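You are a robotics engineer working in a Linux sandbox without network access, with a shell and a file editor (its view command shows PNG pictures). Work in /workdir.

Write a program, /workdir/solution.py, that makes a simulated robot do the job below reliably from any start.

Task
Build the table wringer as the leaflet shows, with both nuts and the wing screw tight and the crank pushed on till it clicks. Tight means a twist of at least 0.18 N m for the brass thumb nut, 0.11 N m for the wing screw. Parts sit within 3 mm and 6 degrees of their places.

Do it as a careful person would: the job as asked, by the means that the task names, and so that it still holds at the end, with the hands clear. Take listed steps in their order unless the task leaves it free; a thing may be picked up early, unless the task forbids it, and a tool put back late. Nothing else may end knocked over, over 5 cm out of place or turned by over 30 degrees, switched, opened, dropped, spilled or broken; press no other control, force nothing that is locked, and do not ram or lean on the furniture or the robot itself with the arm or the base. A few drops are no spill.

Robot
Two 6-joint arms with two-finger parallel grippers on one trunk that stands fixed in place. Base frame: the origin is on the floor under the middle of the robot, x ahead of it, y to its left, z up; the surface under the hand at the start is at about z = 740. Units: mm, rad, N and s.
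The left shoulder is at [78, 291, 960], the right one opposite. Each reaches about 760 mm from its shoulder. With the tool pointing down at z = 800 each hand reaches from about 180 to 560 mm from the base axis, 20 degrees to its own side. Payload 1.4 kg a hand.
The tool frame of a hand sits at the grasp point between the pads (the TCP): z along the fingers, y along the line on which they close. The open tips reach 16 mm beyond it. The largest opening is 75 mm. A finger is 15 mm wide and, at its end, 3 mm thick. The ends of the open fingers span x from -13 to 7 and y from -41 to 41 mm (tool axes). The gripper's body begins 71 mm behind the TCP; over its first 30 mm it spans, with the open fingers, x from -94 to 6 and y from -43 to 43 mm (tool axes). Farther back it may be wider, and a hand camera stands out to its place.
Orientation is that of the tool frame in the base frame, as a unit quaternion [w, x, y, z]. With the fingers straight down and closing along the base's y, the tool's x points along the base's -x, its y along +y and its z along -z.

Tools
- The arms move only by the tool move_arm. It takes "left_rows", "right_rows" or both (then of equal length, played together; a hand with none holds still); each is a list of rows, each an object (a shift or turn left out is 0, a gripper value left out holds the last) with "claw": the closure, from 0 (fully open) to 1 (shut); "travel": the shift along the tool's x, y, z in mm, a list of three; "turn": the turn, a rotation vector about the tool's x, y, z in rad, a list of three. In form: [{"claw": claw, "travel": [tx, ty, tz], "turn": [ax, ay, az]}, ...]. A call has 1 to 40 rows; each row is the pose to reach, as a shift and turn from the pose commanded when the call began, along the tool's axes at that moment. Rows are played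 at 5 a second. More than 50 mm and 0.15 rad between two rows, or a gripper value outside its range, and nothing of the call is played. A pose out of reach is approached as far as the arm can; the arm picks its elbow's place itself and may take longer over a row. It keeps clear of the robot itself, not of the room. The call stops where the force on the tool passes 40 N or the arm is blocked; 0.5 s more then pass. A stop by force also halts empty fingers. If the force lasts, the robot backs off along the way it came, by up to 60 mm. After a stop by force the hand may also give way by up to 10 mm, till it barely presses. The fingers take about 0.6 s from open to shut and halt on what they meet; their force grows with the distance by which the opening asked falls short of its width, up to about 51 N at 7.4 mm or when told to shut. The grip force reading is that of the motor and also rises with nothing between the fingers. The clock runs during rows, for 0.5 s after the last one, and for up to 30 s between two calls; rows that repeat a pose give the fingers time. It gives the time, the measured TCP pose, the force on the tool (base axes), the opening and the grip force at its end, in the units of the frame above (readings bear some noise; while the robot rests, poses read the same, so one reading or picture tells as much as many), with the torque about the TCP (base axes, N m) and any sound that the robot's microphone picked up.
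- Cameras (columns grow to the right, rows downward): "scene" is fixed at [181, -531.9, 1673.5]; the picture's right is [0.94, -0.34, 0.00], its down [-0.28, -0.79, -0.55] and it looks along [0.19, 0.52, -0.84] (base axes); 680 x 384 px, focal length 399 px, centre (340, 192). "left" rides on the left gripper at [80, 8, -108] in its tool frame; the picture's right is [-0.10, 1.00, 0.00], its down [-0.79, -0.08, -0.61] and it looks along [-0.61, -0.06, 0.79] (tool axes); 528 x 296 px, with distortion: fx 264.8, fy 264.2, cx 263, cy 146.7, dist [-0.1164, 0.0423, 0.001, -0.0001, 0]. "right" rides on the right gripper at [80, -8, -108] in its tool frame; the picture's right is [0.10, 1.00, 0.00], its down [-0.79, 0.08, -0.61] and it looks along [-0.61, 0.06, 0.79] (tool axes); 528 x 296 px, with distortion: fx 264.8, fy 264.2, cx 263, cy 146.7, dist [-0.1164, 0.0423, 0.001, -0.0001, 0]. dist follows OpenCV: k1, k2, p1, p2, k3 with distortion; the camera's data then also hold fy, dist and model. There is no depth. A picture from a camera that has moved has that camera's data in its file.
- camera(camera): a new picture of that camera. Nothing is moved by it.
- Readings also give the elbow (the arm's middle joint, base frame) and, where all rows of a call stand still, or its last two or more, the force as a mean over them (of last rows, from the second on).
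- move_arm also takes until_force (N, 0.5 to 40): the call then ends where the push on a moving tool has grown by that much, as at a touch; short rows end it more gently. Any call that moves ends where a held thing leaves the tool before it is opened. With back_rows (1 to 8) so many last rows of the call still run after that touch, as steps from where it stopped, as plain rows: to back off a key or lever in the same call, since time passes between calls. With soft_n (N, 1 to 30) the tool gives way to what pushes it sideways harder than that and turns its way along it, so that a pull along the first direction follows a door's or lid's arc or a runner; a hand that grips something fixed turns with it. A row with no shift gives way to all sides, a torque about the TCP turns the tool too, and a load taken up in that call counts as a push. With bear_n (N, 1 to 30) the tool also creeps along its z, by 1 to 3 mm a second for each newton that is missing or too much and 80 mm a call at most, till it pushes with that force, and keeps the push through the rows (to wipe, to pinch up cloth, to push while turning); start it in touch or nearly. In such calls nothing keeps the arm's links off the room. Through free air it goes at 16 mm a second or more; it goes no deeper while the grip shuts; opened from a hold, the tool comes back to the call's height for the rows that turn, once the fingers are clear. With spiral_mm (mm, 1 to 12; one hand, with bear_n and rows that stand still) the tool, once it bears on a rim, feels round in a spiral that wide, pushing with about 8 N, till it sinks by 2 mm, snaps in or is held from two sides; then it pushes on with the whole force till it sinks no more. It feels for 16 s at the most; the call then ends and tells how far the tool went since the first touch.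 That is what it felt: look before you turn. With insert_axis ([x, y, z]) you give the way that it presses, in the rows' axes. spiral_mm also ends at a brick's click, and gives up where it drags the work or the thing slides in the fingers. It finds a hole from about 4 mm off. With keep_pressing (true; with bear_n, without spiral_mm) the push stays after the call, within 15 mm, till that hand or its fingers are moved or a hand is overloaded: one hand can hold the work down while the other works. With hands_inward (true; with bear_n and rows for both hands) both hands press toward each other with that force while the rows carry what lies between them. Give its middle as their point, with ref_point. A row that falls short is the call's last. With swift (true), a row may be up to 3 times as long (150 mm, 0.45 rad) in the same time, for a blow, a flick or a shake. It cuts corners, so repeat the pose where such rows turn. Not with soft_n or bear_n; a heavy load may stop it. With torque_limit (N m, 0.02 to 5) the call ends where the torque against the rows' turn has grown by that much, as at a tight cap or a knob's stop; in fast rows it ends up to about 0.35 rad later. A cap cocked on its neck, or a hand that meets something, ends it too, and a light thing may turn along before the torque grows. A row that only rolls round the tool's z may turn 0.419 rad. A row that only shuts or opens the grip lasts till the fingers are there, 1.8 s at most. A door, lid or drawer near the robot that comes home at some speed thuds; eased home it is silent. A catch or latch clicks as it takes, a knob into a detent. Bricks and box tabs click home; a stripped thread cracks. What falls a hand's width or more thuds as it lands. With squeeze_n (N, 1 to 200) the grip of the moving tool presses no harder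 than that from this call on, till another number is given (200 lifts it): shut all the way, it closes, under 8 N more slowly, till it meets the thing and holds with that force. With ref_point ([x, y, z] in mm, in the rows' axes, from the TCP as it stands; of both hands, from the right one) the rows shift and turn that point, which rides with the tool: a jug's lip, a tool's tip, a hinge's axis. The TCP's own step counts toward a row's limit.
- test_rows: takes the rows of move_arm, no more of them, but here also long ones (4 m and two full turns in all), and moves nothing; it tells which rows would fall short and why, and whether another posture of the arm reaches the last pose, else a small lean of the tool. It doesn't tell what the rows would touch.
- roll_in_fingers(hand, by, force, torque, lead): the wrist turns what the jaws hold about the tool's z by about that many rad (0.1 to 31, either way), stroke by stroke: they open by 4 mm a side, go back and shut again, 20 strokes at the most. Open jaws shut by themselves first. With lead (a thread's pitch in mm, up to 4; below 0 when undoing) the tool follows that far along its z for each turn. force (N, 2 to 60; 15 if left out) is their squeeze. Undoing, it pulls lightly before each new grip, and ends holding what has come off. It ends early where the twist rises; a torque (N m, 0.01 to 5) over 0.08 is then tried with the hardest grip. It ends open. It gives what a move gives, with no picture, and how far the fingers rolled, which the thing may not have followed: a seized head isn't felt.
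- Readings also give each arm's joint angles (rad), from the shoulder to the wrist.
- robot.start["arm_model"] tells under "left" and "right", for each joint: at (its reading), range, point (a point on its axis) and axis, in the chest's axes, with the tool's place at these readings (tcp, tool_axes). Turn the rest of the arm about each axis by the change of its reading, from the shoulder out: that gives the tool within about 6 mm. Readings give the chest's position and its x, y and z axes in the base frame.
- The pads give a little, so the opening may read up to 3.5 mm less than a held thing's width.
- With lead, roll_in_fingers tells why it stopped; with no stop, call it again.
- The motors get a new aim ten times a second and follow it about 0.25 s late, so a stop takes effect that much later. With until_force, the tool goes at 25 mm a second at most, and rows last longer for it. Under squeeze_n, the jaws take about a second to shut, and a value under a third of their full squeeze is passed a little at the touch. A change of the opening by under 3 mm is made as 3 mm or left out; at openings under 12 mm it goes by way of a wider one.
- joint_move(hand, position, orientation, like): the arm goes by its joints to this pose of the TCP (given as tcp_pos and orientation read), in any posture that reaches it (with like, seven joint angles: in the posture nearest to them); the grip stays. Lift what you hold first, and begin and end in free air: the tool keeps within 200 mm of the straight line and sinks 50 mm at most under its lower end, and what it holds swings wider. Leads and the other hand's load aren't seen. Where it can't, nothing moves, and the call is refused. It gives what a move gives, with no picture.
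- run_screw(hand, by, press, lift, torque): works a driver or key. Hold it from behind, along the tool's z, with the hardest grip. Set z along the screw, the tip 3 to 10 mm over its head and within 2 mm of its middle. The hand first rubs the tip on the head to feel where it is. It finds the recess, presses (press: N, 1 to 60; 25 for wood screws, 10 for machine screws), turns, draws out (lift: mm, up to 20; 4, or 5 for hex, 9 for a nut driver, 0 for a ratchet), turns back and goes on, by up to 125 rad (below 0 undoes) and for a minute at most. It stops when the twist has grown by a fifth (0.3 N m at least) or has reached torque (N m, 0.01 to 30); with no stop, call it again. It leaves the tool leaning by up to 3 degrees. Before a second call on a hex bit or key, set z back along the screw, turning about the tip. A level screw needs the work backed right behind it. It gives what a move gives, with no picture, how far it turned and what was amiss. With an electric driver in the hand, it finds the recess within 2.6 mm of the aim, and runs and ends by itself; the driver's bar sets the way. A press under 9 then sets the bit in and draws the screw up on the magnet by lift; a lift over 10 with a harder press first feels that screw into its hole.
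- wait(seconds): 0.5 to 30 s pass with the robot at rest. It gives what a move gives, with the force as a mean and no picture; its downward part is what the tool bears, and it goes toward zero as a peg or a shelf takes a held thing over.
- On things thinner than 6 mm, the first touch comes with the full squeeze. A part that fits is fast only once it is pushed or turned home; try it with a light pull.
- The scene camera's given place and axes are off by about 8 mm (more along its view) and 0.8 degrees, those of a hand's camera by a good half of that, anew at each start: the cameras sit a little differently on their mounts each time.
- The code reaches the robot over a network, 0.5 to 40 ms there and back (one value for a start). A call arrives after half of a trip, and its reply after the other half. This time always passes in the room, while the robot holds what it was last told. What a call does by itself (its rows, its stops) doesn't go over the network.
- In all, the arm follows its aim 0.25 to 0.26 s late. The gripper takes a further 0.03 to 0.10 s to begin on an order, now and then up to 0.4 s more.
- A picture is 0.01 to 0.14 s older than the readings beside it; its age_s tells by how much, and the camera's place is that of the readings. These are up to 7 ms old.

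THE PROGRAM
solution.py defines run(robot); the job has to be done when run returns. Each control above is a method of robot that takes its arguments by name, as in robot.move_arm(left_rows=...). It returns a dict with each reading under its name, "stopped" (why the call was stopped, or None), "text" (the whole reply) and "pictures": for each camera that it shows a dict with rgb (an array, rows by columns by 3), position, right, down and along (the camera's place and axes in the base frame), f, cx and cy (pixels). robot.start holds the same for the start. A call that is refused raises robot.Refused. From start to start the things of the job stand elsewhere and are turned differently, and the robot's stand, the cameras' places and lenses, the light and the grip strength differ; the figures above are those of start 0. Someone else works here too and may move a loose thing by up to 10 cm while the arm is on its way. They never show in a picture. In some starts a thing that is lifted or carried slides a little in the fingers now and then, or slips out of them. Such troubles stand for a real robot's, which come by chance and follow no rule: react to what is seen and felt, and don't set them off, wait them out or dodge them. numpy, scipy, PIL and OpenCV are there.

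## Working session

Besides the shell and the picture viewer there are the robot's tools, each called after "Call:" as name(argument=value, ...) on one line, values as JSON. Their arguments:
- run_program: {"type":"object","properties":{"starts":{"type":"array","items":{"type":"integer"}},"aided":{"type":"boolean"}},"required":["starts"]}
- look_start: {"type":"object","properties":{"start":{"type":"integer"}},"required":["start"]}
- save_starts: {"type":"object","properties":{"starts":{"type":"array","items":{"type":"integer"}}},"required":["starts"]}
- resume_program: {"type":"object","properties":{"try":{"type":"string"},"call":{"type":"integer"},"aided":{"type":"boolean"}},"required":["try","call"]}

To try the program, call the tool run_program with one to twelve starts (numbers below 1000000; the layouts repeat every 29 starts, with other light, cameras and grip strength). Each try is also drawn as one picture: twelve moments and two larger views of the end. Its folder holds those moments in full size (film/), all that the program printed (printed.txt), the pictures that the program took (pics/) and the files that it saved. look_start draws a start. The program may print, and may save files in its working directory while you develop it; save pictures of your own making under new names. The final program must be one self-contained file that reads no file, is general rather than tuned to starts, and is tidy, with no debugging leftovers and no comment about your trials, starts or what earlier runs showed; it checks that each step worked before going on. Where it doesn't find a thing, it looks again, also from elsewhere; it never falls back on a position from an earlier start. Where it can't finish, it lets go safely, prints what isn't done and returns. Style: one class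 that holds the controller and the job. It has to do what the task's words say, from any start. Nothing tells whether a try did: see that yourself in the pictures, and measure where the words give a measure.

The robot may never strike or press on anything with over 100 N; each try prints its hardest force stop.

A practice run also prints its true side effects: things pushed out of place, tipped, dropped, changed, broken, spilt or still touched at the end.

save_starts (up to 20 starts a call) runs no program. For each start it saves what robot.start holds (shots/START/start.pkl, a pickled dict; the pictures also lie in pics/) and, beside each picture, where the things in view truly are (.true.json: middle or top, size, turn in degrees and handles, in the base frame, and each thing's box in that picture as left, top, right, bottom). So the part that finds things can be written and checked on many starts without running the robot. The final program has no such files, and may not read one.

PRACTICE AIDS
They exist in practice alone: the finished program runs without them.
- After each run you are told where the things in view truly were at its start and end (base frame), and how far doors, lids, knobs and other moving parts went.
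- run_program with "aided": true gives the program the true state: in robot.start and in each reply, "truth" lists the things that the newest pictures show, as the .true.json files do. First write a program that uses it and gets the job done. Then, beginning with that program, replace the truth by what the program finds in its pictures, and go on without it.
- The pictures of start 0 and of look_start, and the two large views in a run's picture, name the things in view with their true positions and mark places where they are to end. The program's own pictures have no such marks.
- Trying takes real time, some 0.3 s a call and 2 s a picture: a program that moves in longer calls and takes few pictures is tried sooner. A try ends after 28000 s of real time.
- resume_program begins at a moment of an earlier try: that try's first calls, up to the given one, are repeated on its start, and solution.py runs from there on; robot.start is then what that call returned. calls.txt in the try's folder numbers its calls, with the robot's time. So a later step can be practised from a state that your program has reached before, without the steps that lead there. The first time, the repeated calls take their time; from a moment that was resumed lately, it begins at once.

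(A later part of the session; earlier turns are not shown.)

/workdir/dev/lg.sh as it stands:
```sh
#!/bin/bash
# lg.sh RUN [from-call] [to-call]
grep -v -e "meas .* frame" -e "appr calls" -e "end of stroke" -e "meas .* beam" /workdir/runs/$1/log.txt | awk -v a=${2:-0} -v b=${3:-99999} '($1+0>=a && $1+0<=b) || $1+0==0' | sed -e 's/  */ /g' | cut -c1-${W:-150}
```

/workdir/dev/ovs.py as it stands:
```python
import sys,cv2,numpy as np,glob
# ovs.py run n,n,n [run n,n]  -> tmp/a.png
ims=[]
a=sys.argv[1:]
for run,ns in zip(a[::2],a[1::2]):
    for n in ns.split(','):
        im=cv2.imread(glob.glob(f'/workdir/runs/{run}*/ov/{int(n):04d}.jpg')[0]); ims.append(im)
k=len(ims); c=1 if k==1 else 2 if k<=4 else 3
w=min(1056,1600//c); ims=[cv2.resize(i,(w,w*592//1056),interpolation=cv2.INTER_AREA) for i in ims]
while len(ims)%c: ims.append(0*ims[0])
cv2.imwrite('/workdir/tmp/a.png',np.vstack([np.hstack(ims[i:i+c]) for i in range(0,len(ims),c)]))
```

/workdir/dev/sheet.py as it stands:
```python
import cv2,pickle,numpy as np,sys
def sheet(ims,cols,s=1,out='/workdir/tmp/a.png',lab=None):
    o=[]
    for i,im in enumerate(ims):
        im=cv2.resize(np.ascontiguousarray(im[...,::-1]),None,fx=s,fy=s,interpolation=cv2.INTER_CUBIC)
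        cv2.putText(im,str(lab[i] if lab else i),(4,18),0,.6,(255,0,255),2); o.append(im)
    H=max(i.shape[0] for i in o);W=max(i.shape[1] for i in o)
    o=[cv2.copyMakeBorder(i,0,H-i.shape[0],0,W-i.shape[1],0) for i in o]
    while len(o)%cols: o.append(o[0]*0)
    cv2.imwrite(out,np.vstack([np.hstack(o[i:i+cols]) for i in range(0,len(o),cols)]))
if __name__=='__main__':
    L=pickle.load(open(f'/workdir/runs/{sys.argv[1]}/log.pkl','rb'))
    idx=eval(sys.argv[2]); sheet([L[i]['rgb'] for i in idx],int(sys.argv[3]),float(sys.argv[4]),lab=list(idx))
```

```bash
cd /workdir; cat src/n_job.py src/z_run.py
```

```text
    # -- putting parts in -----------------------------------------------------------------------

    def bring(self, thing, goal):
        """Picks a thing up with a grip that suits its goal, if need be by way of other places."""
        for _ in range(8):
            if np.isinf(self.pick_cost(thing)):
                self.tug(thing)
                continue
            leg = self.plan(thing, goal)[0]
            self.pick(thing, leg)
            if leg.end is goal:
                return leg
            self.set_down(thing, leg.end, leg.end.poses[leg.last])
        raise Setback(f"the {thing.kind} does not get nearer to its place")

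    def seat_tool(self, leg, mm):
        """The tool's pose that holds a leg's part at a distance from its seat."""
        return (self.frame.pose @ shift(mm * leg.spot.axis + leg.aside) @ leg.spot.pose @ leg.turn
                @ inv(leg.thing.held))

    def offset(self, leg):
        """The way from the seat to the held part, in the frame's axes."""
        return (inv(self.frame.pose) @ self.tool(leg.hand) @ leg.thing.held - leg.spot.pose)[:3, 3]

    def level(self, leg):
        return self.offset(leg) @ leg.spot.axis

    def advance(self, leg, way, steer=False, step=4, **options):
        """Shifts a part along the frame's axes; the order keeps its lead on the lagging arm.

        Steering also makes up for what the part is off the line into its seat."""
        hand, tool, held = leg.hand, self.tool(leg.hand), leg.thing.held
        here, there = self.aim(hand, np.array([tool, shift(self.frame.pose[:3, :3] @ way) @ tool]))
        order = there @ inv(here) @ self.order[hand]
        if steer:
            part, goal = tool @ held, self.seat_tool(leg, self.level(leg)) @ held
            turn = spin("z", 0.6 * yaw_of(goal @ inv(part)) * (leg.thing.model.radius > 70))
            order = shift(0.8 * (goal - part)[:3, 3]) @ about(part[:3, 3], turn) @ order
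        return self.play(hand, self.line(self.order[hand], [order], step), hold=1, **options)

    def creep(self, leg, axis, mm, steer_above=np.inf):
        """Leads a part down an axis in small steps, to a level; tells whether it got there."""
        levels, step = [self.offset(leg) @ axis], 2.5 if axis[2] else 4.5
        while levels[-1] > mm + 1:
            self.advance(leg, -min(step, levels[-1] - mm + step - 2) * axis, levels[-1] > steer_above)
            levels.append(self.offset(leg) @ axis)
            push = self.reply[leg.hand + "_force"] @ self.frame.pose[:3, :3] @ axis
            if levels[-1] > mm + 1 and (push > 16 or (len(levels) > 2 and levels[-3] - levels[-1] < 1.5)):
                return False
        return True

    def wiggle(self, leg, mm, radii=(4, 6.5, 9)):
        """Moves a part that has caught round in circles; tells whether it then got down to a level."""
        hand, axis = leg.hand, leg.spot.axis
        turns = np.arange(13) * 30 * DEG
        circle = np.c_[np.cos(turns), np.sin(turns)] @ np.eye(3)[axis == 0] @ self.frame.pose[:3, :3].T
        for radius in radii:
            level = self.level(leg)
            start = shift(self.frame.pose[:3, :3] @ axis) @ self.order[hand]
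            self.play(hand, self.line(self.order[hand], [*shift(radius * circle) @ start, start], 5), hold=1)
            if self.level(leg) < level - 2 and self.creep(leg, axis, mm):
                return True
        return self.level(leg) < mm + 1

    def centre(self, leg):
        """Finds the middle of a roller's play between the cheeks by feel; its ends are out of sight."""
        along, ends = np.array([1.0, 0, 0]), []
        self.advance(leg, np.array([0, 0, -10]))
        for side, mm in ((1, 7), (-1, 19)):
            self.advance(leg, side * mm * along)
            self.creep(leg, -side * along, -18)
            ends.append(self.offset(leg)[0])
        tool, thing = self.tool(leg.hand), leg.thing
        if ends[0] - ends[1] < 22:
            thing.held = thing.gripped = (inv(tool) @ shift(-np.mean(ends) * self.frame.pose[:3, 0])
                                          @ tool @ thing.held)
        self.advance(leg, 12 * along)

    def line_up(self, leg):
        """Looks at the part and the frame together."""
        pic = self.look(leg.hand)
        self.anchor(pic)
        self.check_load(leg.hand, pic)
        slid = untwist(leg.thing.held @ leg.thing.grip)
        if norm(slid[:3]) + 40 * norm(slid[3:]) > 6 and not self.feasible(
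                leg.hand, np.array([self.seat_tool(leg, mm) for mm in (self.level(leg), leg.drop)]), 0.02):
            raise Setback(f"the {leg.thing.kind} has slid in the fingers")

    def lead_in(self, leg):
        """Leads a part past each point at which it may catch; tells whether it got to its seat."""
        spot, end, seen = leg.spot, leg.drop or leg.spot.rest - 1, np.inf
        touches = [touch for touch in spot.touches if touch > end]
        for touch in touches + [end]:
            if touch == end:
                leg.aside = spot.bias
            way = self.level(leg) - touch - (5 if touch == end else 9)
            if way > 2 and not self.advance(leg, -way * spot.axis, True, 6, until_force=20):
                return False
            if touch < seen - 40 and touch > end:
                seen = touch
                self.line_up(leg)
            mm, steer_above = max(touch - 5, end), touch + 1 if touch > end else -np.inf
            if not self.creep(leg, spot.axis, mm, steer_above):
                if not leg.drop and self.level(leg) < spot.rest + 3:
                    if spot.rest:
                        self.wiggle(leg, end, radii=(5,))
                    break
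                if not self.wiggle(leg, max(mm, end + 2)):
                    return False
            if "roller" in spot.kind and touch == touches[0]:
                self.centre(leg)
        return True

    def insert(self, thing, leg, spot):
        """Brings a part into its seat, trying a little aside where it catches, and lets go of it."""
        leg.thing, leg.spot, leg.aside = thing, spot, np.zeros(3)
        leg.turn = inv(leg.end.pose) @ leg.end.ends[leg.last]
        leg.drop = norm((leg.end.poses - leg.end.ends)[leg.last][:3, 3])
        self.travel(leg.hand, self.seat_tool(leg, spot.free))
        self.settle(leg.hand)
        try:
            if spot.free > spot.touches[0] + 25:
                self.line_up(leg)
            for aside in ASIDES:
                leg.aside = (2.5 if "roller" in spot.kind else 1) * np.dot(aside, np.eye(3)[spot.axis == 0])
                if self.lead_in(leg):
                    if spot.kind == "crank":
                        self.relax(leg.hand)
                    pose = self.frame.pose @ shift(spot.rest * spot.axis + leg.aside) @ spot.pose @ (
                        np.eye(4) if spot.kind == "crank" else leg.turn)
                    self.let_go(leg.hand, pose, leg.end.slack)
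                    return self.attach(thing, spot, pose)
                self.move(leg.hand, self.seat_tool(leg, spot.touches[0] + 14), 6, hold=1)
            raise Setback(f"the {thing.kind} does not go in")
        except Setback:
            if thing.hand:
                self.advance(leg, (spot.free - self.level(leg)) * spot.axis, step=8)
            raise

    def gauge(self, pic, thing, heights):
        """The way from a part's seat to the part, trying some heights; None if it does not show."""
        self.anchor(pic)
        back, others = inv(self.eye(pic)), self.occluders(pic, thing)
        axis = self.frame.pose[:3, :3] @ thing.seat.axis
        turns = np.arange(-45, 45, 5) * DEG if thing.kind == "screw" else 0
        x, y, z, turn = grid((-1.5, 0, 1.5), (-1.5, 0, 1.5), np.arange(-4, 4.1), turns)
        spread, best = np.diag([1.0] * 3 + [(1 / thing.model.radius) ** 2] * 3) + thing.model.slack, (0.6, None)
        for k, height in enumerate(heights):
            T = back @ shift((height - self.height(thing)) * axis) @ thing.pose
            fit = seek(pic, thing.model, T, shift(x, y, z) @ spin("z", turn), spread, others)
            if fit.count >= 12:
                best = max(best, (fit.share - 0.1 * (k > 0), fit), key=lambda b: b[0])
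            if best[0] > 0.75:
                break
        if best[1] is None:
            return None
        pose = inv(back) @ best[1].T
        offset = (inv(self.frame.pose) @ pose - thing.seat.pose)[:3, 3]
        thing.pose = (shift((offset @ thing.seat.axis - self.height(thing)) * axis) @ thing.pose
                      @ spin("z", yaw_of(inv(thing.pose) @ pose) * (thing.kind == "screw")))
        return offset

    def inspect(self, thing, hand):
        """Tells whether a part sits in its place; a doubt is settled by views from elsewhere."""
        spot, verdicts = thing.seat, []
        heights = np.r_[spot.rest, np.arange(spot.rest + 8, spot.touches[0] + 4, 8)]
        points = apply(thing.pose, thing.model.points)
        for view in range(4):
            if view:
                hand, tool = self.viewpoint(points, np.ones(len(points)))
                self.travel(hand, tool, 5)
            offset = self.gauge(self.look(hand), thing, heights)
            if offset is not None:
                verdicts.append(offset @ spot.axis < spot.rest + 6 and (
                    thing.kind != "pan" or norm(offset[:2]) < 2.4))
                if verdicts[-1] or len(verdicts) > 1:
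                    return verdicts[-1]
        if verdicts:
            return False
        thing.lost = True
        self.search(4)
        thing.lost = False
        return bool(thing.seat)

    def turning(self, thing, spot):
        """The hand, the grip and the range of angles with which a nut or screw is best turned."""
        thread, choices = THREADS[thing.kind], []
        angles = np.arange(144) * 5 * DEG
        for hand, tilt in product(HANDS, (0, 10, 20, 30)):
            grip = grips([(0, 0, thread.height)], (0,), (tilt,), 0, (thread.depth,)).poses[0]
            tools = self.frame.pose @ spot.pose @ spin("z", angles[:72]) @ grip
            good = self.reach(hand, np.stack([tools, shift(0, 0, spot.rest) @ tools])).min(0) > 0.07
            if good.any():
                good[good] = self.clearance(hand, tools[good], thread.opening, [thing], alone=True) > 4
                runs = np.flatnonzero(np.r_[True, ~np.tile(good, 2), True]) - 1
                k = np.diff(runs).argmax()
                low, high = angles[runs[k] + 1], angles[runs[k + 1] - 1]
                arc = min(high - low, np.pi)
                arc -= (arc + 1e-6) % thread.sector - 1e-6
                choices.append(Record(hand=hand, grip=grip, arc=arc, low=(low + high - arc) / 2,
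                                      merit=arc / DEG - tilt))
        best = max(choices, key=lambda choice: choice.merit, default=None)
        return best if best and best.arc > 85 * DEG else None

    def tighten(self, thing, spot):
        """Turns a nut or screw down, stroke by stroke, till it resists with the twist asked for."""
        thread, way = THREADS[thing.kind], self.turning(thing, spot)
        if way is None:
            raise Setback(f"no hand can turn the {thing.kind}")
        hand, high = way.hand, way.low + way.arc + 0.05

        def tools(angles):
            at = shift(thing.pose[:3, 3]) @ spin("z", yaw_of(self.frame.pose) + angles)
            return at @ way.grip

        def arc(a, b, step):
            return self.aim(hand, tools(np.linspace(a, b, int(abs(b - a) / step) + 2)[1:]))

        def first_angle():
            return high - (high - yaw_of(inv(self.frame.pose) @ thing.pose)) % thread.sector

        lifts = np.array([35, 25, 15, 8])
        lift = lifts[np.argmax(self.reach(hand, self.backed(tools(high), lifts[:, None])) > 0.03)]
        self.travel(hand, self.backed(tools(high), lift), thread.opening)
        self.settle(hand)
        self.gauge(self.look(hand), thing, [self.height(thing)])
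        self.approach(hand, tools(high), 2, 1, 8)
        angle, friction = high, []
        for stroke in range(int((self.height(thing) + 6) / PITCH * 2 * np.pi / way.arc)):
            if stroke % 5 == 4:
                self.gauge(self.look(hand), thing, [self.height(thing)])
            start = first_angle()
            self.play(hand, arc(angle, start, 0.26), hold=1, swift=True)
            self.set_fingers(hand, 0, squeeze_n=30)
            step = 0.13 if self.height(thing) > 2 else 0.08
            free = self.play(hand, arc(start, way.low, step), hold=0, torque_limit=0.15)
            angle = way.low
            if free:
                friction.append(self.reply[hand + "_torque"][2])
            else:
                angle = yaw_of(self.tool(hand) @ inv(tools(angle))) + angle
                angle = way.low + wrap(angle - way.low - way.arc / 2) + way.arc / 2
            enough, twists = np.clip(np.median(friction + [0.1]), 0.05, 0.2) + thread.twist, [0]
            while min(twists[-2:]) < enough and angle > way.low - 0.1 and not free:
                angle -= 0.05
                self.move(hand, tools(angle), hold=1)
                twists.append(self.reply[hand + "_torque"][2])
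            self.set_fingers(hand, thread.opening, squeeze_n=200)
            sunk = min(PITCH * (start - angle) / 2 / np.pi, max(self.height(thing), 0))
            thing.pose = shift(0, 0, -sunk) @ thing.pose @ spin("z", angle - start)
            if min(twists[-2:]) >= enough:
                self.move(hand, self.backed(tools(angle), lift), 8)
                return
        self.move(hand, self.backed(tools(angle), lift), 8)
        raise Setback(f"the {thing.kind} does not get tight")

    def pushing(self, crank, spot):
        """The best way to push on the crank's hub, as a leg; None if there is none."""
        tools, axis = self.frame.pose @ spot.pose @ PUSHES.poses, self.frame.pose[:3, 0]
        ways, best = shift(np.outer((-2, 30, -45), axis))[:, None] @ tools, (np.inf, None)
        for hand in HANDS:
            margin = self.reach(hand, ways).min(0)
            for k in np.argsort(np.where(margin > 0.04, PUSHES.costs + 2 * np.maximum(
                    1 - margin / 0.25, 0) ** 2, np.inf))[:min((margin > 0.04).sum(), 60)]:
                gap = self.clearance(hand, ways[:2, k], 0, [crank] + self.all_of("wooden roller"), alone=True)
                cost = PUSHES.costs[k] + 2 * max(1 - margin[k] / 0.25, 0) ** 2 + 3 * max(
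                    1 - gap.min() / 15, 0) ** 2
                if gap.min() > 4 and cost < best[0]:
                    best = cost, Record(hand=hand, spot=spot, aside=np.zeros(3), turn=np.eye(4), cost=cost,
                                        thing=Record(held=inv(PUSHES.poses[k]), model=crank.model))
        return best[1]

    def click_home(self, crank, spot):
        """Pushes the crank, which hangs loosely on its shaft, along the shaft till it clicks."""
        leg = self.pushing(crank, spot)
        if leg is None:
            raise Setback("no hand can push the crank home")
        self.travel(leg.hand, self.seat_tool(leg, 30), 0)
        self.settle(leg.hand)
        self.anchor(self.look(leg.hand))
        for _ in range(28):
            if (not self.advance(leg, -4 * spot.axis, True, 3) or self.clicked or self.level(leg) < -14
                    or self.reply[leg.hand + "_force"] @ self.frame.pose[:3, 0] > 33):
                break
        self.move(leg.hand, self.seat_tool(leg, 30), 8)
        crank.sits = self.inspect(crank, leg.hand)
        if not (crank.sits and self.clicked):
            raise Setback("the crank does not click home")

    def height(self, thing):
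        """How far a part in the frame is known to be from its seat."""
        return apply(inv(self.frame.pose), thing.pose[:3, 3]) @ thing.seat.axis - (
            thing.seat.pose[:3, 3] @ thing.seat.axis)

    def install(self, spot):
        """Brings one part to its seat, and sees to it that it sits there."""
        thing = next((thing for thing in self.things if thing.seat is spot), None)
        if thing is None or not (thing.sits or np.isinf(self.pick_cost(thing))):
            thing = thing or min((t for t in self.all_of(spot.kind) if not t.seat), key=self.pick_cost)
            leg, self.clicked = self.bring(thing, self.seating(spot)), False
            self.insert(thing, leg, spot)
            thing.sits = spot.kind == "crank" or self.inspect(thing, leg.hand)
            if not thing.sits:
                raise Setback(f"the {thing.kind} does not sit in its place")
        if spot.kind in THREADS:
            self.tighten(thing, spot)
        elif spot.kind == "crank" and not self.clicked:
            self.click_home(thing, spot)

    # -- the job --------------------------------------------------------------------------------

    def search(self, tries):
        """Looks for the things that have fallen or were moved, beginning where they were last."""
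        lost = [thing.pose[:3, 3] for thing in self.things if thing.lost]
        if any(map(self.missing, GROUPS[1:])):
            away = norm(CELLS[:, None, :2] - np.array(lost)[:, :2]).min(1) if lost else abs(CELLS[:, 1]) / 8
            self.comb(np.exp(-(away / 110) ** 2) + 0.03 * np.exp(-(away / 350) ** 2), [], tries)

    def recover(self):
        """Puts back what a hand holds, and finds what is lost."""
        for thing in filter(None, self.load.values()):
            self.put_back(thing)
        self.search(12)
        lacking = [kind for group in GROUPS[1:] for kind in self.missing(group)]
        if lacking:
            raise Setback("not found: " + ", ".join(lacking))

    def persist(self, action, *arguments, tries=5):
        """Does a step; after a setback it puts things in order and begins the step anew."""
        for attempt in range(1, tries + 1):
            try:
                self.recover()
                return action(*arguments)
            except Setback as setback:
                print(f"Setback: {setback}.")
                if attempt == tries:
                    raise

    def withdraw(self):
        """Sets down what the hands hold, and takes them out of the way."""
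        for hand in sorted(HANDS, key=lambda hand: not self.load[hand]):
            try:
                if self.load[hand]:
                    self.put_back(self.load[hand])
                self.go(hand, PARKED[hand])
            except Setback as setback:
                print(f"The {hand} hand stays where it is: {setback}.")

    def work(self):
        """Does the job, or tells what is left of it."""
        spots = [spot for step in STEPS for spot in step]
        try:
            self.learn_cameras()
            self.survey()
            self.persist(self.place_frame)
            while spots:
                self.persist(self.install, spots[0])
                spots.pop(0)
            print("The wringer is built.")
        except Setback as setback:
            print(f"Not done, as {setback}: " + ", ".join(spot.kind for spot in spots) + ".")
        self.withdraw()


def run(robot):
    Wringer(robot).work()
```

```bash
cd /workdir; W=170 dev/lg.sh 035_start73 100 175 | head -90; cat dev/hooks.py | head -150
```

```text
104 199s frame [418.3 195.1] 53 miss [-24.9 -1.6 0. ] [ 0. 0. -1.8]
104 199s CK swing cpu 65
104 199s CK placed cpu 69
104 199s INSTALL pan [ 0. 0. 12.]
104 199s PLAN pan left cost 2.3 tilt 20 lean 0 at [ 0. 48.6 13. ] [332.8 538.9 740. ] -> [418.3 195.1 760. ] cpu 0.2
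106 208s meas 106 pan share 0.96 n 546 sur 2 [-2.3 -0.1 -0.4] [-0. 0.2 -0.2]
111 214s shut 2.3 [-2.0, -1.2, 2.5]
113 216s load 113 pan share 0.91 n 410 w 2.3 [-0.2 0.1 0.8] [-0.2 -0. 0.1]
116 223s load 116 pan share 0.78 n 377 w 2.3 [1.2 0.4 0.6] [ -0.4 -12.5 -0. ]
117 225s SETBACK the pan has slid in the fingers
117 225s RECOVER
119 230s load 119 pan share 0.94 n 380 w 2.3 [ 0.1 -0.2 0.3] [-0.1 -0.1 -0. ]
124 236s meas 124 pan share 0.86 n 508 sur 43 [-22.4 4.1 0.2] [ 0.1 0. -0.5]
124 236s INSTALL pan [ 0. 0. 12.]
124 236s PLAN pan left cost 2.3 tilt 20 lean 0 at [ 0. 48.6 13. ] [332.3 521. 740. ] -> [419.5 197.4 760. ] cpu 0.3
127 239s meas 127 pan share 0.77 n 553 sur 1 [-1.5 0.9 0.2] [0. 0.1 0.1]
131 244s shut 2.5 [1.3, 1.0, 2.8]
133 246s load 133 pan share 0.70 n 398 w 2.5 [ 1.3 -0.1 0.8] [-0.1 -0. 0.2]
136 252s load 136 pan share 0.21 n 398 w 2.3 [ 1.3 -0.1 0.8] [-0.1 -0. 0.2]
143 260s creep to 156.0 True 5.4,-7.1,172.8 1.3,-1.3,166.7 1.3,-1.0,165.1 -0.6,0.9,161.4 -0.6,1.2,159.6 -1.3,2.2,156.3 F [2.5, -2.2, 6.7]
145 263s load 145 pan share 0.20 n 374 w 2.3 [ 1.3 -0.1 0.8] [-0.1 -0. 0.2]
146 265s creep to 99.0 False -10.6,18.9,111.4 -7.6,19.3,106.9 F [-11.0, -0.1, 22.8]
149 277s WIGGLE False [ -9.6 5.8 110.7]
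151 280s load 151 pan share 0.71 n 364 w 2.3 [-3.7 0.2 1.6] [ -0.1 -28.6 0.2]
152 282s SETBACK the pan has slid in the fingers
152 282s RECOVER
154 286s load 154 pan share 0.60 n 366 w 2.3 [ 0. 0. -0.] [0. 0. 0.]
159 293s meas 159 pan share 0.27 n 693 sur 14 BAD [13. -0.8 0.3] [-0.1 -0.2 0.2]
159 293s INSTALL pan [ 0. 0. 12.]
159 293s PLAN pan left cost 2.3 tilt 20 lean 0 at [ 0. 48.6 13. ] [331.6 520.2 740. ] -> [418.6 197.3 760. ] cpu 0.3
162 296s meas 162 pan share 0.85 n 556 sur 1 [ 0.7 3.8 -0.4] [0.1 0. 0.3]
166 302s shut 2.5 [-0.7, -0.1, 5.2]
168 304s load 168 pan share 0.68 n 401 w 2.5 [0.6 0. 0.9] [-0.3 0.1 0.2]
171 311s load 171 pan share 0.24 n 392 w 2.3 [0.6 0. 0.9] [-0.3 0.1 0.2]
Traceback (most recent call last):
 File "solution.py", line 2644, in run
 try: script(s)
 ~~~~~~^^^
 File "solution.py", line 2648, in script
 def script(s): s.job()
 ~~~~~^^
 File "solution.py", line 2635, in job
 for sp in L[n-getattr(s,'redo',0):upto]: s.persist(s.install,sp)
 ~~~~~~~~~^^^^^^^^^^^^^^
 File "solution.py", line 2496, in persist
 return action(*arguments)
 File "solution.py", line 2628, in install
 try: super().install(sp)
 ~~~~~~~~~~~~~~~^^^^
 File "solution.py", line 2464, in install
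 self.insert(thing, leg, spot)
 ~~~~~~~~~~~^^^^^^^^^^^^^^^^^^
 File "solution.py", line 2297, in insert
 raise Setback(f"the {thing.kind} does not go in")
<run_path>.Setback: the pan does not go in

# development hooks, appended to the concatenated source
import pickle as _pk, time as _t, os as _os, traceback as _tb, glob as _glob
np.set_printoptions(suppress=True,precision=1,linewidth=200)
class _Count:
    def __init__(s,r,n): s._r=r; s.n=n; s.Refused=r.Refused; s.start=r.start; s.truth=None
    def __getattr__(s,k):
        f=getattr(s._r,k)
        def g(**a):
            s.n+=1; r=f(**a); s.truth=r.get('truth') or s.truth; return r
        return g
class _P(_pk.Pickler):
    def persistent_id(s,o):
        if isinstance(o,Record):
            for k,m in SHAPES.items():
                if o is m: return k
            for i,st in enumerate(STEPS):
                for j,m in enumerate(st):
                    if o is m: return (i,j)
class _U(_pk.Unpickler):
    def persistent_load(s,k): return SHAPES[k] if isinstance(k,str) else STEPS[k[0]][k[1]]
def LOG(*a):
    with open('log.txt','a') as f: print(*a,file=f)
def dd(T): v=untwist(T); return f'{v[:3]} {v[3:]/DEG}'
class Dev(Wringer):
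    def __init__(s,robot,ck=None):
        s.npic=0; s.last=None
        if ck:
            s.__dict__.update(_U(open(ck,'rb')).load()); s.robot=_Count(robot,s.n); s.npic=0; s.__dict__.setdefault('clicked',False)
            for t in s.things: t.__dict__.setdefault('sits',bool(t.seat))
        else: super().__init__(_Count(robot,0))
        s.t0=_t.process_time()
    def log(s,*a): LOG(f"{s.robot.n} {s.reply['time']:.0f}s",*a)
    def ck(s,name):
        s.n=s.robot.n; d={k:v for k,v in s.__dict__.items() if k not in('robot','last')}; d['reply']={k:v for k,v in s.reply.items() if k not in('pictures',)}
        _P(open(f'ck{s.n:04d}_{name}.pkl','wb')).dump(d); s.log('CK',name,f'cpu {_t.process_time()-s.t0:.0f}')
    def call(s,c,**a):
        r=super().call(c,**a); t=r['text']
        if r['stopped'] or c!='move_arm' or 'reach' in t or 'hear' in t or 'sound' in t.lower(): s.log('  >',c,'|',' '.join(l for l in t.split('\n') if not l.startswith(('left_','right_','chest','time:','left j','right j')))[:260])
        return r
    def flush(s):
        pic=s.last
        if pic is None: return
        s.last=None; im=cv2.resize((255*(pic.rgb/255.)**.8).astype('u1'),None,fx=2,fy=2,interpolation=cv2.INTER_CUBIC)
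        for f in pic.fits:
            if f.count:
                for u,ok in zip(f.uv,f.edges.found): cv2.circle(im,tuple((((u+.5)*2-.5)*16).astype(int)),12,(0,255,255) if ok else (255,0,255),-1,cv2.LINE_AA,4)
        cv2.putText(im,f'{pic.n} {pic.hand}',(4,20),0,.6,(255,0,255),2); _os.makedirs('ov',exist_ok=True); cv2.imwrite(f'ov/{pic.n:04d}.jpg',im[...,::-1],[1,90])
        _P(open(f'ov/{pic.n:04d}.pkl','wb')).dump(dict(pic={**{k:v for k,v in vars(pic).items() if k not in('odds','fits','rgb')},'rgb':pic.rgb.astype('u1')},state=pic.state))
    def snap(s): 
        import copy
        return dict(things=[copy.copy(t) for t in s.things],errors=copy.deepcopy(s.errors),cov=s.cov.astype('f4'),mount=s.mount,seen_at=dict(s.seen_at),truth=s.robot.truth)
    def look(s,h):
        s.flush(); p=super().look(h); p.fits=[]; p.n=s.robot.n; p.state=s.snap(); s.last=p; return p
    def note(s,pic,f):
        if f.count: f.uv=project(pic,apply(f.T,f.edges.points)); pic.fits.append(f)
    def measure(s,pic,th,*a,**k):
        T0=inv(s.eye(pic))@th.pose; f=super().measure(pic,th,*a,**k); s.note(pic,f)
        if s.table is not None: s.log(f'  meas {pic.n} {th.kind} share {f.share:.2f} n {f.count:.0f} sur {f.surprise:.0f} {"" if f.good else "BAD"}',dd(inv(T0)@f.T))
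        return f
    def check_load(s,h,pic,*a,**k):
        th=s.load[h]; g=th.gripped; f=super().check_load(h,pic,*a,**k); s.note(pic,f); s.log(f'  load {pic.n} {th.kind} share {f.share:.2f} n {f.count:.0f} w {s.width(h)}',dd(th.held@inv(g))); return f
    def plan(s,th,goal,*a,**k):
        t=_t.process_time(); L=super().plan(th,goal,*a,**k); g=GRIPS[th.kind]
        for l in L:
            k=norm((g.poses-l.grip).reshape(-1,16)).argmin(); s.log(f'PLAN {th.kind} {l.hand} cost {l.cost:.1f} tilt {g.tilts[k]} lean {g.leans[k]} at',apply(l.grip,[0,0,9]),l.start.pose[:3,3],'->',l.end.poses[l.last][:3,3],f'cpu {_t.process_time()-t:.1f}')
        return L
    def approach(s,h,T,*a,**k):
        n=s.robot.n; r=super().approach(h,T,*a,**k); s.log(f'  appr calls {s.robot.n-n} miss',(s.tool(h)-T)[:3,3],'F',s.reply[h+'_force']); return r
    def route(s,h,g,*a,**k):
        t=_t.process_time(); r=super().route(h,g,*a,**k); t=_t.process_time()-t
        if t>1 or r is None: s.log(f'  route cpu {t:.1f} rows',None if r is None else len(r))
        return r
    def swing(s,e,a,h,g,w):
        want=s.frame.pose@swinging(e,a,1.); s.log('SWING',e,round(a/DEG),h,w,dd(g)); super().swing(e,a,h,g,w); s.log('  frame',s.frame.pose[:2,3],round(yaw_of(s.frame.pose)/DEG),'miss',dd(inv(want)@s.frame.pose)); s.ck('swing')
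    def walks(s,b):
        W=super().walks(b); s.log('walks',len(W),*[(round(float(w.cost),1),[(int(e),round(a/DEG)) for e,a in w.swings],[t.kind for t in w.in_way],w.pose[:2,3].round(),round(yaw_of(w.pose)/DEG)) for w in W[:1]]); return W
    def move(s,h,*a,**k):
        r=super().move(h,*a,**k)
        if getattr(s,'verb',0): s.log('    mv',dd(inv(s.order[h])@s.reading(h)),'dz',round((s.reading(h)-s.order[h])[2,3],1),'F',s.reply[h+'_force'],s.reply[h+'_torque'],s.width(h))
        return r
    def gauge(s,pic,th,hs):
        global seek
        o=seek; F=[]
        def sk(*a,**k): F.append(o(*a,**k)); return F[-1]
        seek=sk; h=super().gauge(pic,th,hs); seek=o
        f=max(F,key=lambda f:f.share*(f.count>=12)); s.note(pic,f)
        s.log(f'  GAUGE {pic.n} {th.kind}',h,' '.join(f'{f.share:.2f}/{f.count:.0f}' for f in F[:5]),untwist(inv(s.frame.pose@th.seat.pose)@s.eye(pic)@f.T)[3:]/DEG); return h
    def advance(s,leg,*a,**k):
        r=super().advance(leg,*a,**k); s.trace=getattr(s,'trace',[])+[s.offset(leg)]; return r
    def creep(s,leg,ax,mm,*a,**k):
        s.trace=[s.offset(leg)]; r=super().creep(leg,ax,mm,*a,**k); s.log(f'  creep to {mm:.1f}',r,' '.join('%.1f,%.1f,%.1f'%tuple(o) for o in s.trace[:1]+s.trace[1:][-5:]),'F',s.reply[leg.hand+'_force']); return r
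    def wiggle(s,leg,*a): r=super().wiggle(leg,*a); s.log('  WIGGLE',r,s.offset(leg)); return r
    def recover(s):
        if any(s.load.values()) or any(t.lost for t in s.things): s.log('RECOVER')
        super().recover()
    def set_fingers(s,h,o,**k):
        if k.get('squeeze_n')==200: s.log('    end of stroke tq',s.reply[h+'_torque'][2],'F',s.reply[h+'_force'],s.width(h))
        super().set_fingers(h,o,**k)
        if o==0 and not k: s.log('  shut',s.width(h),s.reply[h+'_force'])
    def install(s,sp):
        s.log('INSTALL',sp.kind,sp.pose[:3,3])
        try: super().install(sp)
        except Setback as e: s.log('SETBACK',e); raise
        s.ck(sp.kind.replace(' ','')); s.done=getattr(s,'done',0)+1
    def job(s,upto=99):
        if s.frame is None: s.learn_cameras(); s.survey(); s.ck('survey')
        if not any(t.seat for t in s.things): s.persist(s.place_frame); s.ck('placed')
        L=[sp for st in STEPS for sp in st]; n=sum(bool(t.seat) for t in s.things)
        for sp in L[n-getattr(s,'redo',0):upto]: s.persist(s.install,sp)
        s.log('DONE'); s.withdraw()
    def dump(s):
        for t in s.things: s.log('   ',t.kind,apply(t.pose,t.model.middle),round(yaw_of(t.pose)/DEG),'lost' if t.lost else '')
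def run(robot):
    ck=None
    if robot.start['time']>0: ck=min(CK,key=lambda f:abs(_U(open(f,'rb')).load()['reply']['time']-robot.start['time']))
    assert ck or robot.start['time']==0
    s=Dev(robot,ck)
    try: script(s)
    except Exception: LOG(_tb.format_exc()); print(_tb.format_exc()[-600:]); s.ck('crash')
    s.flush()
```

```bash
cd /workdir; export OMP_NUM_THREADS=1; python3 dev/ovs.py 035_start73 113,116,136,151; W=170 dev/lg.sh 035_start72 100 330 | grep -v creep | head -70
```

```text
101 179s shut 24.6 [-4.9, 1.8, 1.3]
106 194s meas 106 bearing share 0.82 n 128 sur 0 [0.1 0.1 0. ] [-0. 0. 0.1]
106 194s PLAN bearing right cost 2.4 tilt 30 lean 0 at [ 0. 0. 15.] [369.6 64. 740. ] -> [ 400. -120. 740.] cpu 0.0
110 207s meas 110 bearing share 0.92 n 132 sur 5 [ 3.7 3.4 -1.4] [ 0. 0.1 -0. ]
114 212s shut 24.6 [2.3, 2.9, 2.9]
116 214s load 116 bearing share 0.82 n 90 w 24.6 [0.1 0. 0.3] [ 0. -0.9 0.3]
118 218s load 118 bearing share 0.93 n 92 w 24.6 [-0.1 0. 0.3] [ 0.1 -1. 0.2]
123 224s meas 123 bearing share 0.95 n 138 sur 0 [ 1.3 -0.2 -0.1] [-0. -0. -0.3]
123 224s SWING -1 -5 left 15 [-100. -20.1 166.5] [-116.4 116.4 20.5]
129 237s shut 15.9 [-7.3, 3.1, -0.4]
136 250s frame [471.4 73.4] -93 miss [ -7.1 -10. 0. ] [0. 0. 2.]
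136 250s CK swing cpu 61
136 250s walks 3 (2.2, [(1, -40)], [], array([378., 72.]), -133)
136 250s SWING 1 -45 left 15 [100. -22.2 165.4] [-107.3 107.3 33.8]
141 263s shut 15.9 [1.6, -2.0, 3.0]
148 277s frame [356.2 87.6] -141 miss [ 0.8 -15.6 0. ] [ 0. 0. -3.1]
148 277s CK swing cpu 68
148 277s CK placed cpu 73
148 277s INSTALL pan [ 0. 0. 12.]
148 277s PLAN pan left cost 2.5 tilt 30 lean 0 at [ 0. 48.6 13. ] [376.6 362.9 740. ] -> [356.2 87.6 760. ] cpu 0.4
151 290s meas 151 pan share 0.88 n 521 sur 4 [-0.2 0.4 -1.3] [0.1 0.2 0.2]
154 294s shut 2.4 [1.3, -1.0, 7.1]
156 297s load 156 pan share 0.63 n 419 w 2.4 [ 0.2 -0.1 -0.1] [-0.2 0. -0.1]
159 304s load 159 pan share 0.78 n 397 w 2.4 [-3.3 0.5 3. ] [ -0.9 -13.4 0.3]
165 312s load 165 pan share 0.77 n 367 w 2.4 [-0.3 -0. 0.1] [ 0.1 0.4 -0.4]
180 327s load 180 pan share 0.71 n 105 w 2.4 [ 0.1 -0.4 -0.1] [ 0.2 0.4 -0.5]
181 332s SETBACK the pan has slid in the fingers
181 332s RECOVER
183 339s load 183 pan share 0.94 n 412 w 2.4 [ 0.8 -0.5 -0.3] [ 0.3 0.8 -0.6]
188 344s meas 188 pan share 0.40 n 442 sur 7 BAD [-2.6 -8.2 1.4] [-0.3 -0. 0.8]
188 344s INSTALL pan [ 0. 0. 12.]
188 344s PLAN pan left cost 2.5 tilt 30 lean 0 at [ 0. 48.6 13. ] [376.6 362.9 740. ] -> [356.3 87.6 760. ] cpu 0.4
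192 354s meas 192 pan share 0.86 n 536 sur 5 [-5.4 3.8 -0.9] [ 0.2 0.2 -0.5]
197 360s shut 2.4 [-5.4, -1.7, 12.7]
199 362s load 199 pan share 0.61 n 435 w 2.4 [-0.2 -0.1 0.1] [ 0. -0.2 -0.1]
202 371s load 202 pan share 0.77 n 391 w 2.4 [-4.7 0.2 1.9] [ -0.2 -14.1 0. ]
208 378s load 208 pan share 0.93 n 352 w 2.4 [ 0.2 -0.1 0.1] [ 0.1 0.1 -0. ]
225 395s load 225 pan share 0.11 n 138 w 8.1 [ 0.2 -0.1 0.1] [ 0.1 0.1 -0. ]
236 407s GAUGE 236 pan [0.4 1.5 1.6] 0.70/220 0.70/220 0.54/195 0.54/187 0.53/181 [ 0. -0.3 -0.1]
236 407s CK pan cpu 85
236 407s INSTALL bearing [100. 0. 56.]
236 407s PLAN bearing right cost 4.1 tilt -10 lean 0 at [ 0. 0. 15.] [ 399.4 -118.5 740. ] -> [278. 23.7 846. ] cpu 0.1
240 419s meas 240 bearing share 0.93 n 100 sur 1 [-1. 1.7 -0.2] [ 0.1 0. -0.1]
243 423s shut 24.6 [4.1, 3.4, 3.7]
245 425s load 245 bearing share 0.94 n 101 w 24.6 [ 0. 0. -0.2] [ 0.3 0.7 -0.2]
247 429s load 247 bearing share 0.97 n 101 w 24.6 [ 0.3 -0. -0.7] [ 0.2 0.4 -0.5]
249 432s load 249 bearing share 0.88 n 92 w 24.6 [ 0.1 0. -0.1] [ 0.1 0.1 -0.4]
262 446s GAUGE 262 bearing [-0.3 0.5 -2.8] 0.94/22 [-0.5 0.5 -0.4]
262 446s CK bearing cpu 86
262 446s INSTALL bearing [-100. 0. 56.]
262 446s PLAN bearing left cost 4.8 tilt 30 lean 0 at [ 0. 0. 15.] [598.6 235.6 740. ] -> [433.8 149.7 866. ] cpu 0.1
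262 446s route cpu 1.1 rows None
262 446s route cpu 1.3 rows None
266 460s meas 266 bearing share 0.88 n 126 sur 1 [ 1.2 -0.6 -1. ] [ 0.1 -0.1 -0.2]
271 466s shut 2.7 [0.8, 2.0, 28.0]
273 469s SETBACK the grip on the bearing missed
273 469s INSTALL bearing [-100. 0. 56.]
273 469s PLAN bearing left cost 4.8 tilt 30 lean 0 at [ 0. 0. 15.] [598.8 236.4 740. ] -> [433.7 149.7 866. ] cpu 0.1
275 470s meas 275 bearing share 0.50 n 140 sur 6 BAD [-29.8 -0.7 -0.2] [ 0. 0. -1.]
275 470s meas 275 bearing share 0.30 n 130 sur 0 BAD [-8.7 1.1 0.1] [-0. 0. 1.]
275 470s SETBACK the bearing is not where it was
275 470s RECOVER
277 476s meas 277 bearing share 0.83 n 113 sur 0 [ 0.1 -0.1 -0.1] [ 0. -0. 0.3]
277 476s INSTALL bearing [-100. 0. 56.]
277 476s PLAN bearing left cost 4.9 tilt 30 lean 0 at [ 0. 0. 15.] [609.1 208.2 740. ] -> [434. 149.6 866. ] cpu 0.1
280 484s meas 280 bearing share 0.87 n 126 sur 1 [-0.3 -0.1 -1.2] [ 0.1 -0.1 -0. ]
284 489s shut 24.6 [-12.8, 3.0, 0.8]
286 491s load 286 bearing share 0.87 n 85 w 24.6 [-1.4 -0. 0.8] [ 0.1 -0.9 -0. ]
288 496s load 288 bearing share 0.88 n 85 w 24.6 [-1.5 0. 0.3] [0.2 0.2 0. ]
290 499s load 290 bearing share 0.77 n 84 w 24.6 [-1.5 0.1 0.2] [0. 0.4 0. ]
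```

View /workdir/tmp/a.png

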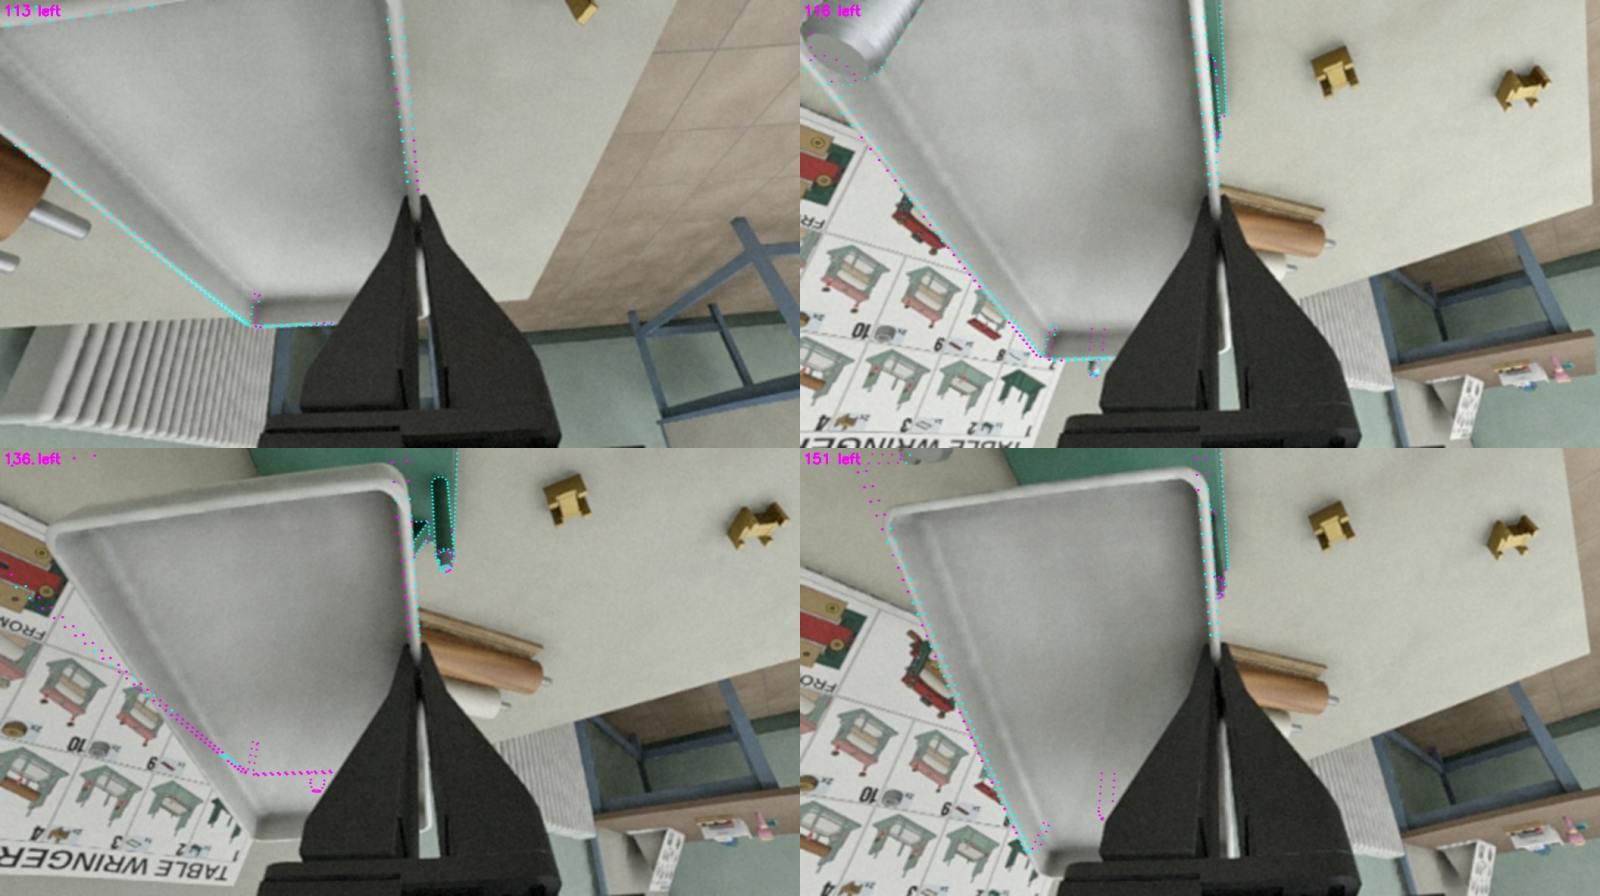

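```bash
cd /workdir; export OMP_NUM_THREADS=1; cat dev/off.py; cat src/c_arm.py | sed -n 1,125p; sed -n 108,120p runs/035_start73/calls.txt | cut -c1-250; ls runs/035_start73 runs/035_start73/film
```

```text
"""offline helpers"""
import sys,pickle,glob,time,json; sys.path.insert(0,'/workdir/dev')
exec(''.join(open(f).read() for f in sorted(glob.glob('/workdir/src/[a-y]*.py'))))
from sheet import sheet
np.set_printoptions(suppress=True,precision=2,linewidth=200)
def qpose(r,h):
    w,x,y,z=r[h+'_orientation']; T=shift(r[h+'_tcp_pos']); T[:3,:3]=Rotation.from_quat([x,y,z,w]).as_matrix(); return T
def blank():
    return Wringer(Record(start={k:v for h in HANDS for k,v in ((h+'_tcp_pos',PARKED[h][:3,3]),(h+'_orientation',np.roll(Rotation.from_matrix(PARKED[h][:3,:3]).as_quat(),1)),(h+'_width',75))}))
def offline(L,fing=None):
    s=blank()
    P=[]
    for h in HANDS:
        S=[p for p in L if p['cam']==h]
        m=np.array([inv(qpose(p['read'],h))@picture(p).given for p in S]); s.given[h]=m[0]@twist(np.median(untwist(inv(m[0])@m),0))
        s.mount[h],q=fit_mount(h,[(picture(p),p['read'][h+'_width']) for p in S[:8]])
    for p in L:
        if p['cam']=='scene': P.append(None); continue
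        h=p['cam']; pic=picture(p); pic.hand=h; pic.q=inverse(h,pic.given@inv(s.given[h]))[0]; pic.hidden=hand_mask(pic,s.mount[h],p['read'][h+'_width']); pic.tag=p['tag']; pic.raw=p; P.append(pic)
    return s,P
def draw(pic,items,s=3,box=None,gam=.7,mask=False):
    im=(255*(pic.rgb/255.)**gam).astype('u1')
    if mask: im[cv2.morphologyEx(pic.hidden.astype('u1'),cv2.MORPH_GRADIENT,np.ones((2,2)))>0]=(0,255,0)
    im=cv2.resize(im,None,fx=s,fy=s,interpolation=cv2.INTER_CUBIC)
    for i,(M,T) in enumerate(items):
        E=visible_edges(pic,M,T,[o for j,o in enumerate(items) if j!=i])
        for u in E.pixels: cv2.circle(im,tuple((((u+.5)*s-.5)*16).astype(int)),int(5*s),(255,0,255) if i%2==0 else (0,255,255),-1,cv2.LINE_AA,4)
    if box is not None: im=im[int(max(box[1],0)*s):int(box[3]*s),int(max(box[0],0)*s):int(box[2]*s)]
    return im
def crop(pic,M,T,size=330,others=()):
    u=project(pic,apply(T,M.corners)); a=np.clip(u.min(0)-8,0,[510,280]); b=np.clip(u.max(0)+8,a+10,[528,296]); im=draw(pic,[(M,T),*others],4,(*a,*b)); s=size/max(im.shape[:2]); return cv2.resize(im,None,fx=s,fy=s,interpolation=cv2.INTER_AREA)
exec(open('/workdir/dev/hooks.py').read().split('class Dev')[0].replace('precision=1','precision=2'))
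def loadck(pat):
    s=Wringer.__new__(Wringer); s.__dict__.update(_U(open(glob.glob('/workdir/runs/'+pat+'*')[0],'rb')).load()); return s
def loadpic(run,n):
    d=_U(open(f'/workdir/runs/{run}/ov/{n:04d}.pkl','rb')).load(); p=Record(**d['pic']); p.rgb=p.rgb.astype('f4'); p.odds=None; return p,d['state']
def allpics(run): return [loadpic(run,int(f[-8:-4]))[0] for f in sorted(glob.glob(f'/workdir/runs/{run}/ov/*.pkl'))]
# ---------------------------------------------------------------------------------------------
# The arm. Its six angles are: turret, shoulder, elbow, wrist pitch, wrist yaw and roll.

DOWN = np.diag([-1.0, 1.0, -1.0, 1.0])
WRIST_TO_TCP = np.array([-44.0, 0.0, -166.3])
UPPER_ARM, FOREARM, FOREARM_BEND = 264.0, np.hypot(245, 60), np.arctan2(60, 245)
LINK_MASSES = ((1.3, (0, 0, 140)), (1.0, (130, 0, 50)), (0.45, (10, 0, -55)),
               (0.4, (0, 0, -20)), (0.7, (-10, 0, -90)))

# The errors of an arm that the filter estimates, and how large they may be at first.
OFFSET, LOCAL, FLEX, STAND, TOOL = (slice(0, 6), slice(6, 12), slice(12, 16), slice(16, 21),
                                    slice(21, 26))
ARM_SPREAD = np.r_[np.array([1.2, 1.2, 1.2, 2.2, 2.2, 2.2]) * DEG, [0.1 * DEG] * 6,
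                   np.array([0.1, 0.1, 0.3, 0.5]) * DEG, [7, 7, 5, 0.7 * DEG, 0.7 * DEG],
                   [1, 1, 1, 0.2 * DEG, 0.2 * DEG]]
ARM_USUAL = np.r_[np.zeros(12), np.array([0.05, 0.05, 0.3, 1.0]) * DEG, np.zeros(10)]


def shoulder(hand):
    return np.array([60.0, 300.0 * SIDE[hand], 960.0])


def links(hand, q):
    """The poses of the five links beyond the turret."""
    q = np.moveaxis(q, -1, 0)
    upper = shift(shoulder(hand)) @ spin("z", q[0]) @ shift(20, 0, 0) @ spin("y", q[1])
    fore = upper @ shift(0, 0, UPPER_ARM) @ spin("y", q[2] - np.pi / 2)
    pitch = fore @ shift(245, 0, 60) @ spin("y", q[3] - np.pi / 2)
    yaw = pitch @ shift(0, 0, -74) @ spin("x", q[4])
    return [upper, fore, pitch, yaw, yaw @ spin("z", q[5])]


def forward(hand, q):
    return links(hand, q)[-1] @ shift(WRIST_TO_TCP) @ DOWN


def inverse(hand, T):
    """The angles for a tool pose, and how far they stay from their limits (below 0: too far)."""
    M = (T @ DOWN)[..., :3, :3]
    wrist = T[..., :3, 3] - M @ WRIST_TO_TCP - shoulder(hand)
    turret = np.arctan2(wrist[..., 1], wrist[..., 0])
    N = spin("z", -turret)[..., :3, :3] @ M
    yaw = -np.arcsin(np.clip(N[..., 1, 2], -1, 1))
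    lean = np.arctan2(N[..., 0, 2], N[..., 2, 2])
    roll = np.arctan2(N[..., 1, 0], N[..., 1, 1])
    out = norm(wrist[..., :2]) - 20 + 74 * np.sin(lean)
    up = wrist[..., 2] + 74 * np.cos(lean)
    span = np.hypot(out, up)
    bend = np.arccos(np.clip((span ** 2 - UPPER_ARM ** 2 - FOREARM ** 2)
                             / (2 * UPPER_ARM * FOREARM), -1, 1))
    lift = np.arctan2(out, up) - np.arctan2(FOREARM * np.sin(bend),
                                            UPPER_ARM + FOREARM * np.cos(bend))
    elbow = bend + FOREARM_BEND
    pitch = lean + np.pi - lift - elbow
    margin = np.min([1.536 - abs(pitch), 1.536 - abs(yaw), 2.059 - abs(roll), lift + 1.2,
                     2.059 - lift, 2.9 - elbow, 1.7 - abs(turret),
                     (UPPER_ARM + FOREARM - span) / 150], 0)
    return np.stack([turret, lift, elbow, pitch, yaw, roll], -1), margin


def joint_span(a, b):
    """Roughly how far the hand goes between two postures."""
    return norm((a - b) * (330, 330, 300, 200, 170, 120))


def true_tool(hand, q, errors):
    """Where the tool truly is when the joints read q."""
    frames = links(hand, q)
    torques = []
    for joint, axis in enumerate((1, 1, 1, 0)):
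        lever = sum(mass * (apply(T, centre) - frames[joint][..., :3, 3])
                    for T, (mass, centre) in zip(frames[joint:], LINK_MASSES[joint:]))
        torques.append((np.cross(lever, [0, 0, -9.81e-3]) * frames[joint][..., :3, axis]).sum(-1))
    bent = q + errors[..., OFFSET] + errors[..., LOCAL]
    bent[..., 1:5] += errors[..., FLEX] * np.stack(torques, -1)
    none = np.zeros(errors.shape[:-1] + (1,))
    stand = about(shoulder(hand), twist(np.concatenate([errors[..., STAND], none], -1)))
    return stand @ forward(hand, bent) @ twist(np.concatenate([errors[..., TOOL], none], -1))


def pointing(hand, x, y, z, yaw, tilt):
    """A tool pose; y and the yaw (degrees) count toward the hand's own side."""
    return flat(x, y * SIDE[hand], yaw * SIDE[hand] * DEG, z) @ spin("y", -tilt * DEG) @ DOWN


PARKED = {hand: pointing(hand, 220, 520, 1020, 40, 10) for hand in HANDS}

# Cuts through a finger: place along the tool's z, reach along its -x, thickness.
FINGER = np.array([(16, -4.5, 2.8), (1, -17, 5.3), (-12, -29, 7.5), (-30, -48, 14.5),
                   (-50, -90, 23), (-65, -94, 29)])
FINGER_BACK = 6.5
CAMERA_MOUNT = {"left": (79.8, 7.9, -108.2, -0.4969, -0.5472, 1.602),
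                "right": (79.8, -7.8, -107.0, -0.5339, -0.4835, 1.4159)}


def finger_cuts(width, side):
    """The four corners of each cut through one finger."""
    return np.array([[(x, side * (width / 2 + y), z) for x in (reach, FINGER_BACK) for y in (0, t)]
                     for z, reach, t in FINGER])


@lru_cache(None)
def hand_balls(hand, width):
    """The hand as balls (x, y, z, radius) in the tool's axes."""
    balls = []
    for z in (14.6, 10, 5, 0, -5, -11, -17, -24, -31, -39, -48, -56):
        reach, thick = (np.interp(-z, -FINGER[:, 0], FINGER[:, k]) for k in (1, 2))
        r = min(thick / 2, 9)
        for x in np.linspace(reach + r, FINGER_BACK - r, int((FINGER_BACK - reach) / (r + 2)) + 1):
            for y in {r, thick - r}:
                balls += [(x, side * (width / 2 + y), z, r) for side in (1, -1)]
    balls += [(x, y, z, 9) for x in np.linspace(-85, -2, 7) for y in np.linspace(-40, 40, 7)
              for z in (-66, -78)]
    balls += [(-44, 0, z, 33) for z in (-105, -130, -155, -180)]
    eye = 8 * SIDE[hand]
    balls += [(x, eye * x / 80, -117, 9) for x in (0, 15, 30, 45, 60, 72)]
    balls.append((87, eye, -117, 21))
    return np.array(balls)


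# Balls round the forearm and the wrist: link, centre and radius.
ARM_BALLS = [(1, (x, 0, 60), 38) for x in (40, 90, 140, 195, 245)] + [
    (2, (0, 0, -35), 36), (2, (0, 0, -74), 36), (2, (35, 0, -74), 33), (2, (62, 0, -74), 33)]


108 210.7 s move_arm
109 211.6 s move_arm
110 212.6 s move_arm
111 213.7 s move_arm
112 216.0 s move_arm
113 216.0 s camera
114 221.0 s move_arm
115 222.7 s move_arm
116 222.7 s camera
117 224.9 s move_arm
118 230.1 s move_arm
119 230.1 s camera
120 231.4 s move_arm
runs/035_start73:
calls.txt
ck0044_survey.pkl
ck0091_swing.pkl
ck0104_placed.pkl
ck0104_swing.pkl
ck0714_crash.pkl
film
film.png
log.txt
ov
pics
printed.txt
solution.py

runs/035_start73/film:
00_0s.png
01_37s.png
02_96s.png
03_144s.png
04_192s.png
05_277s.png
06_345s.png
07_477s.png
08_588s.png
09_805s.png
10_941s.png
11_1096s.png
```

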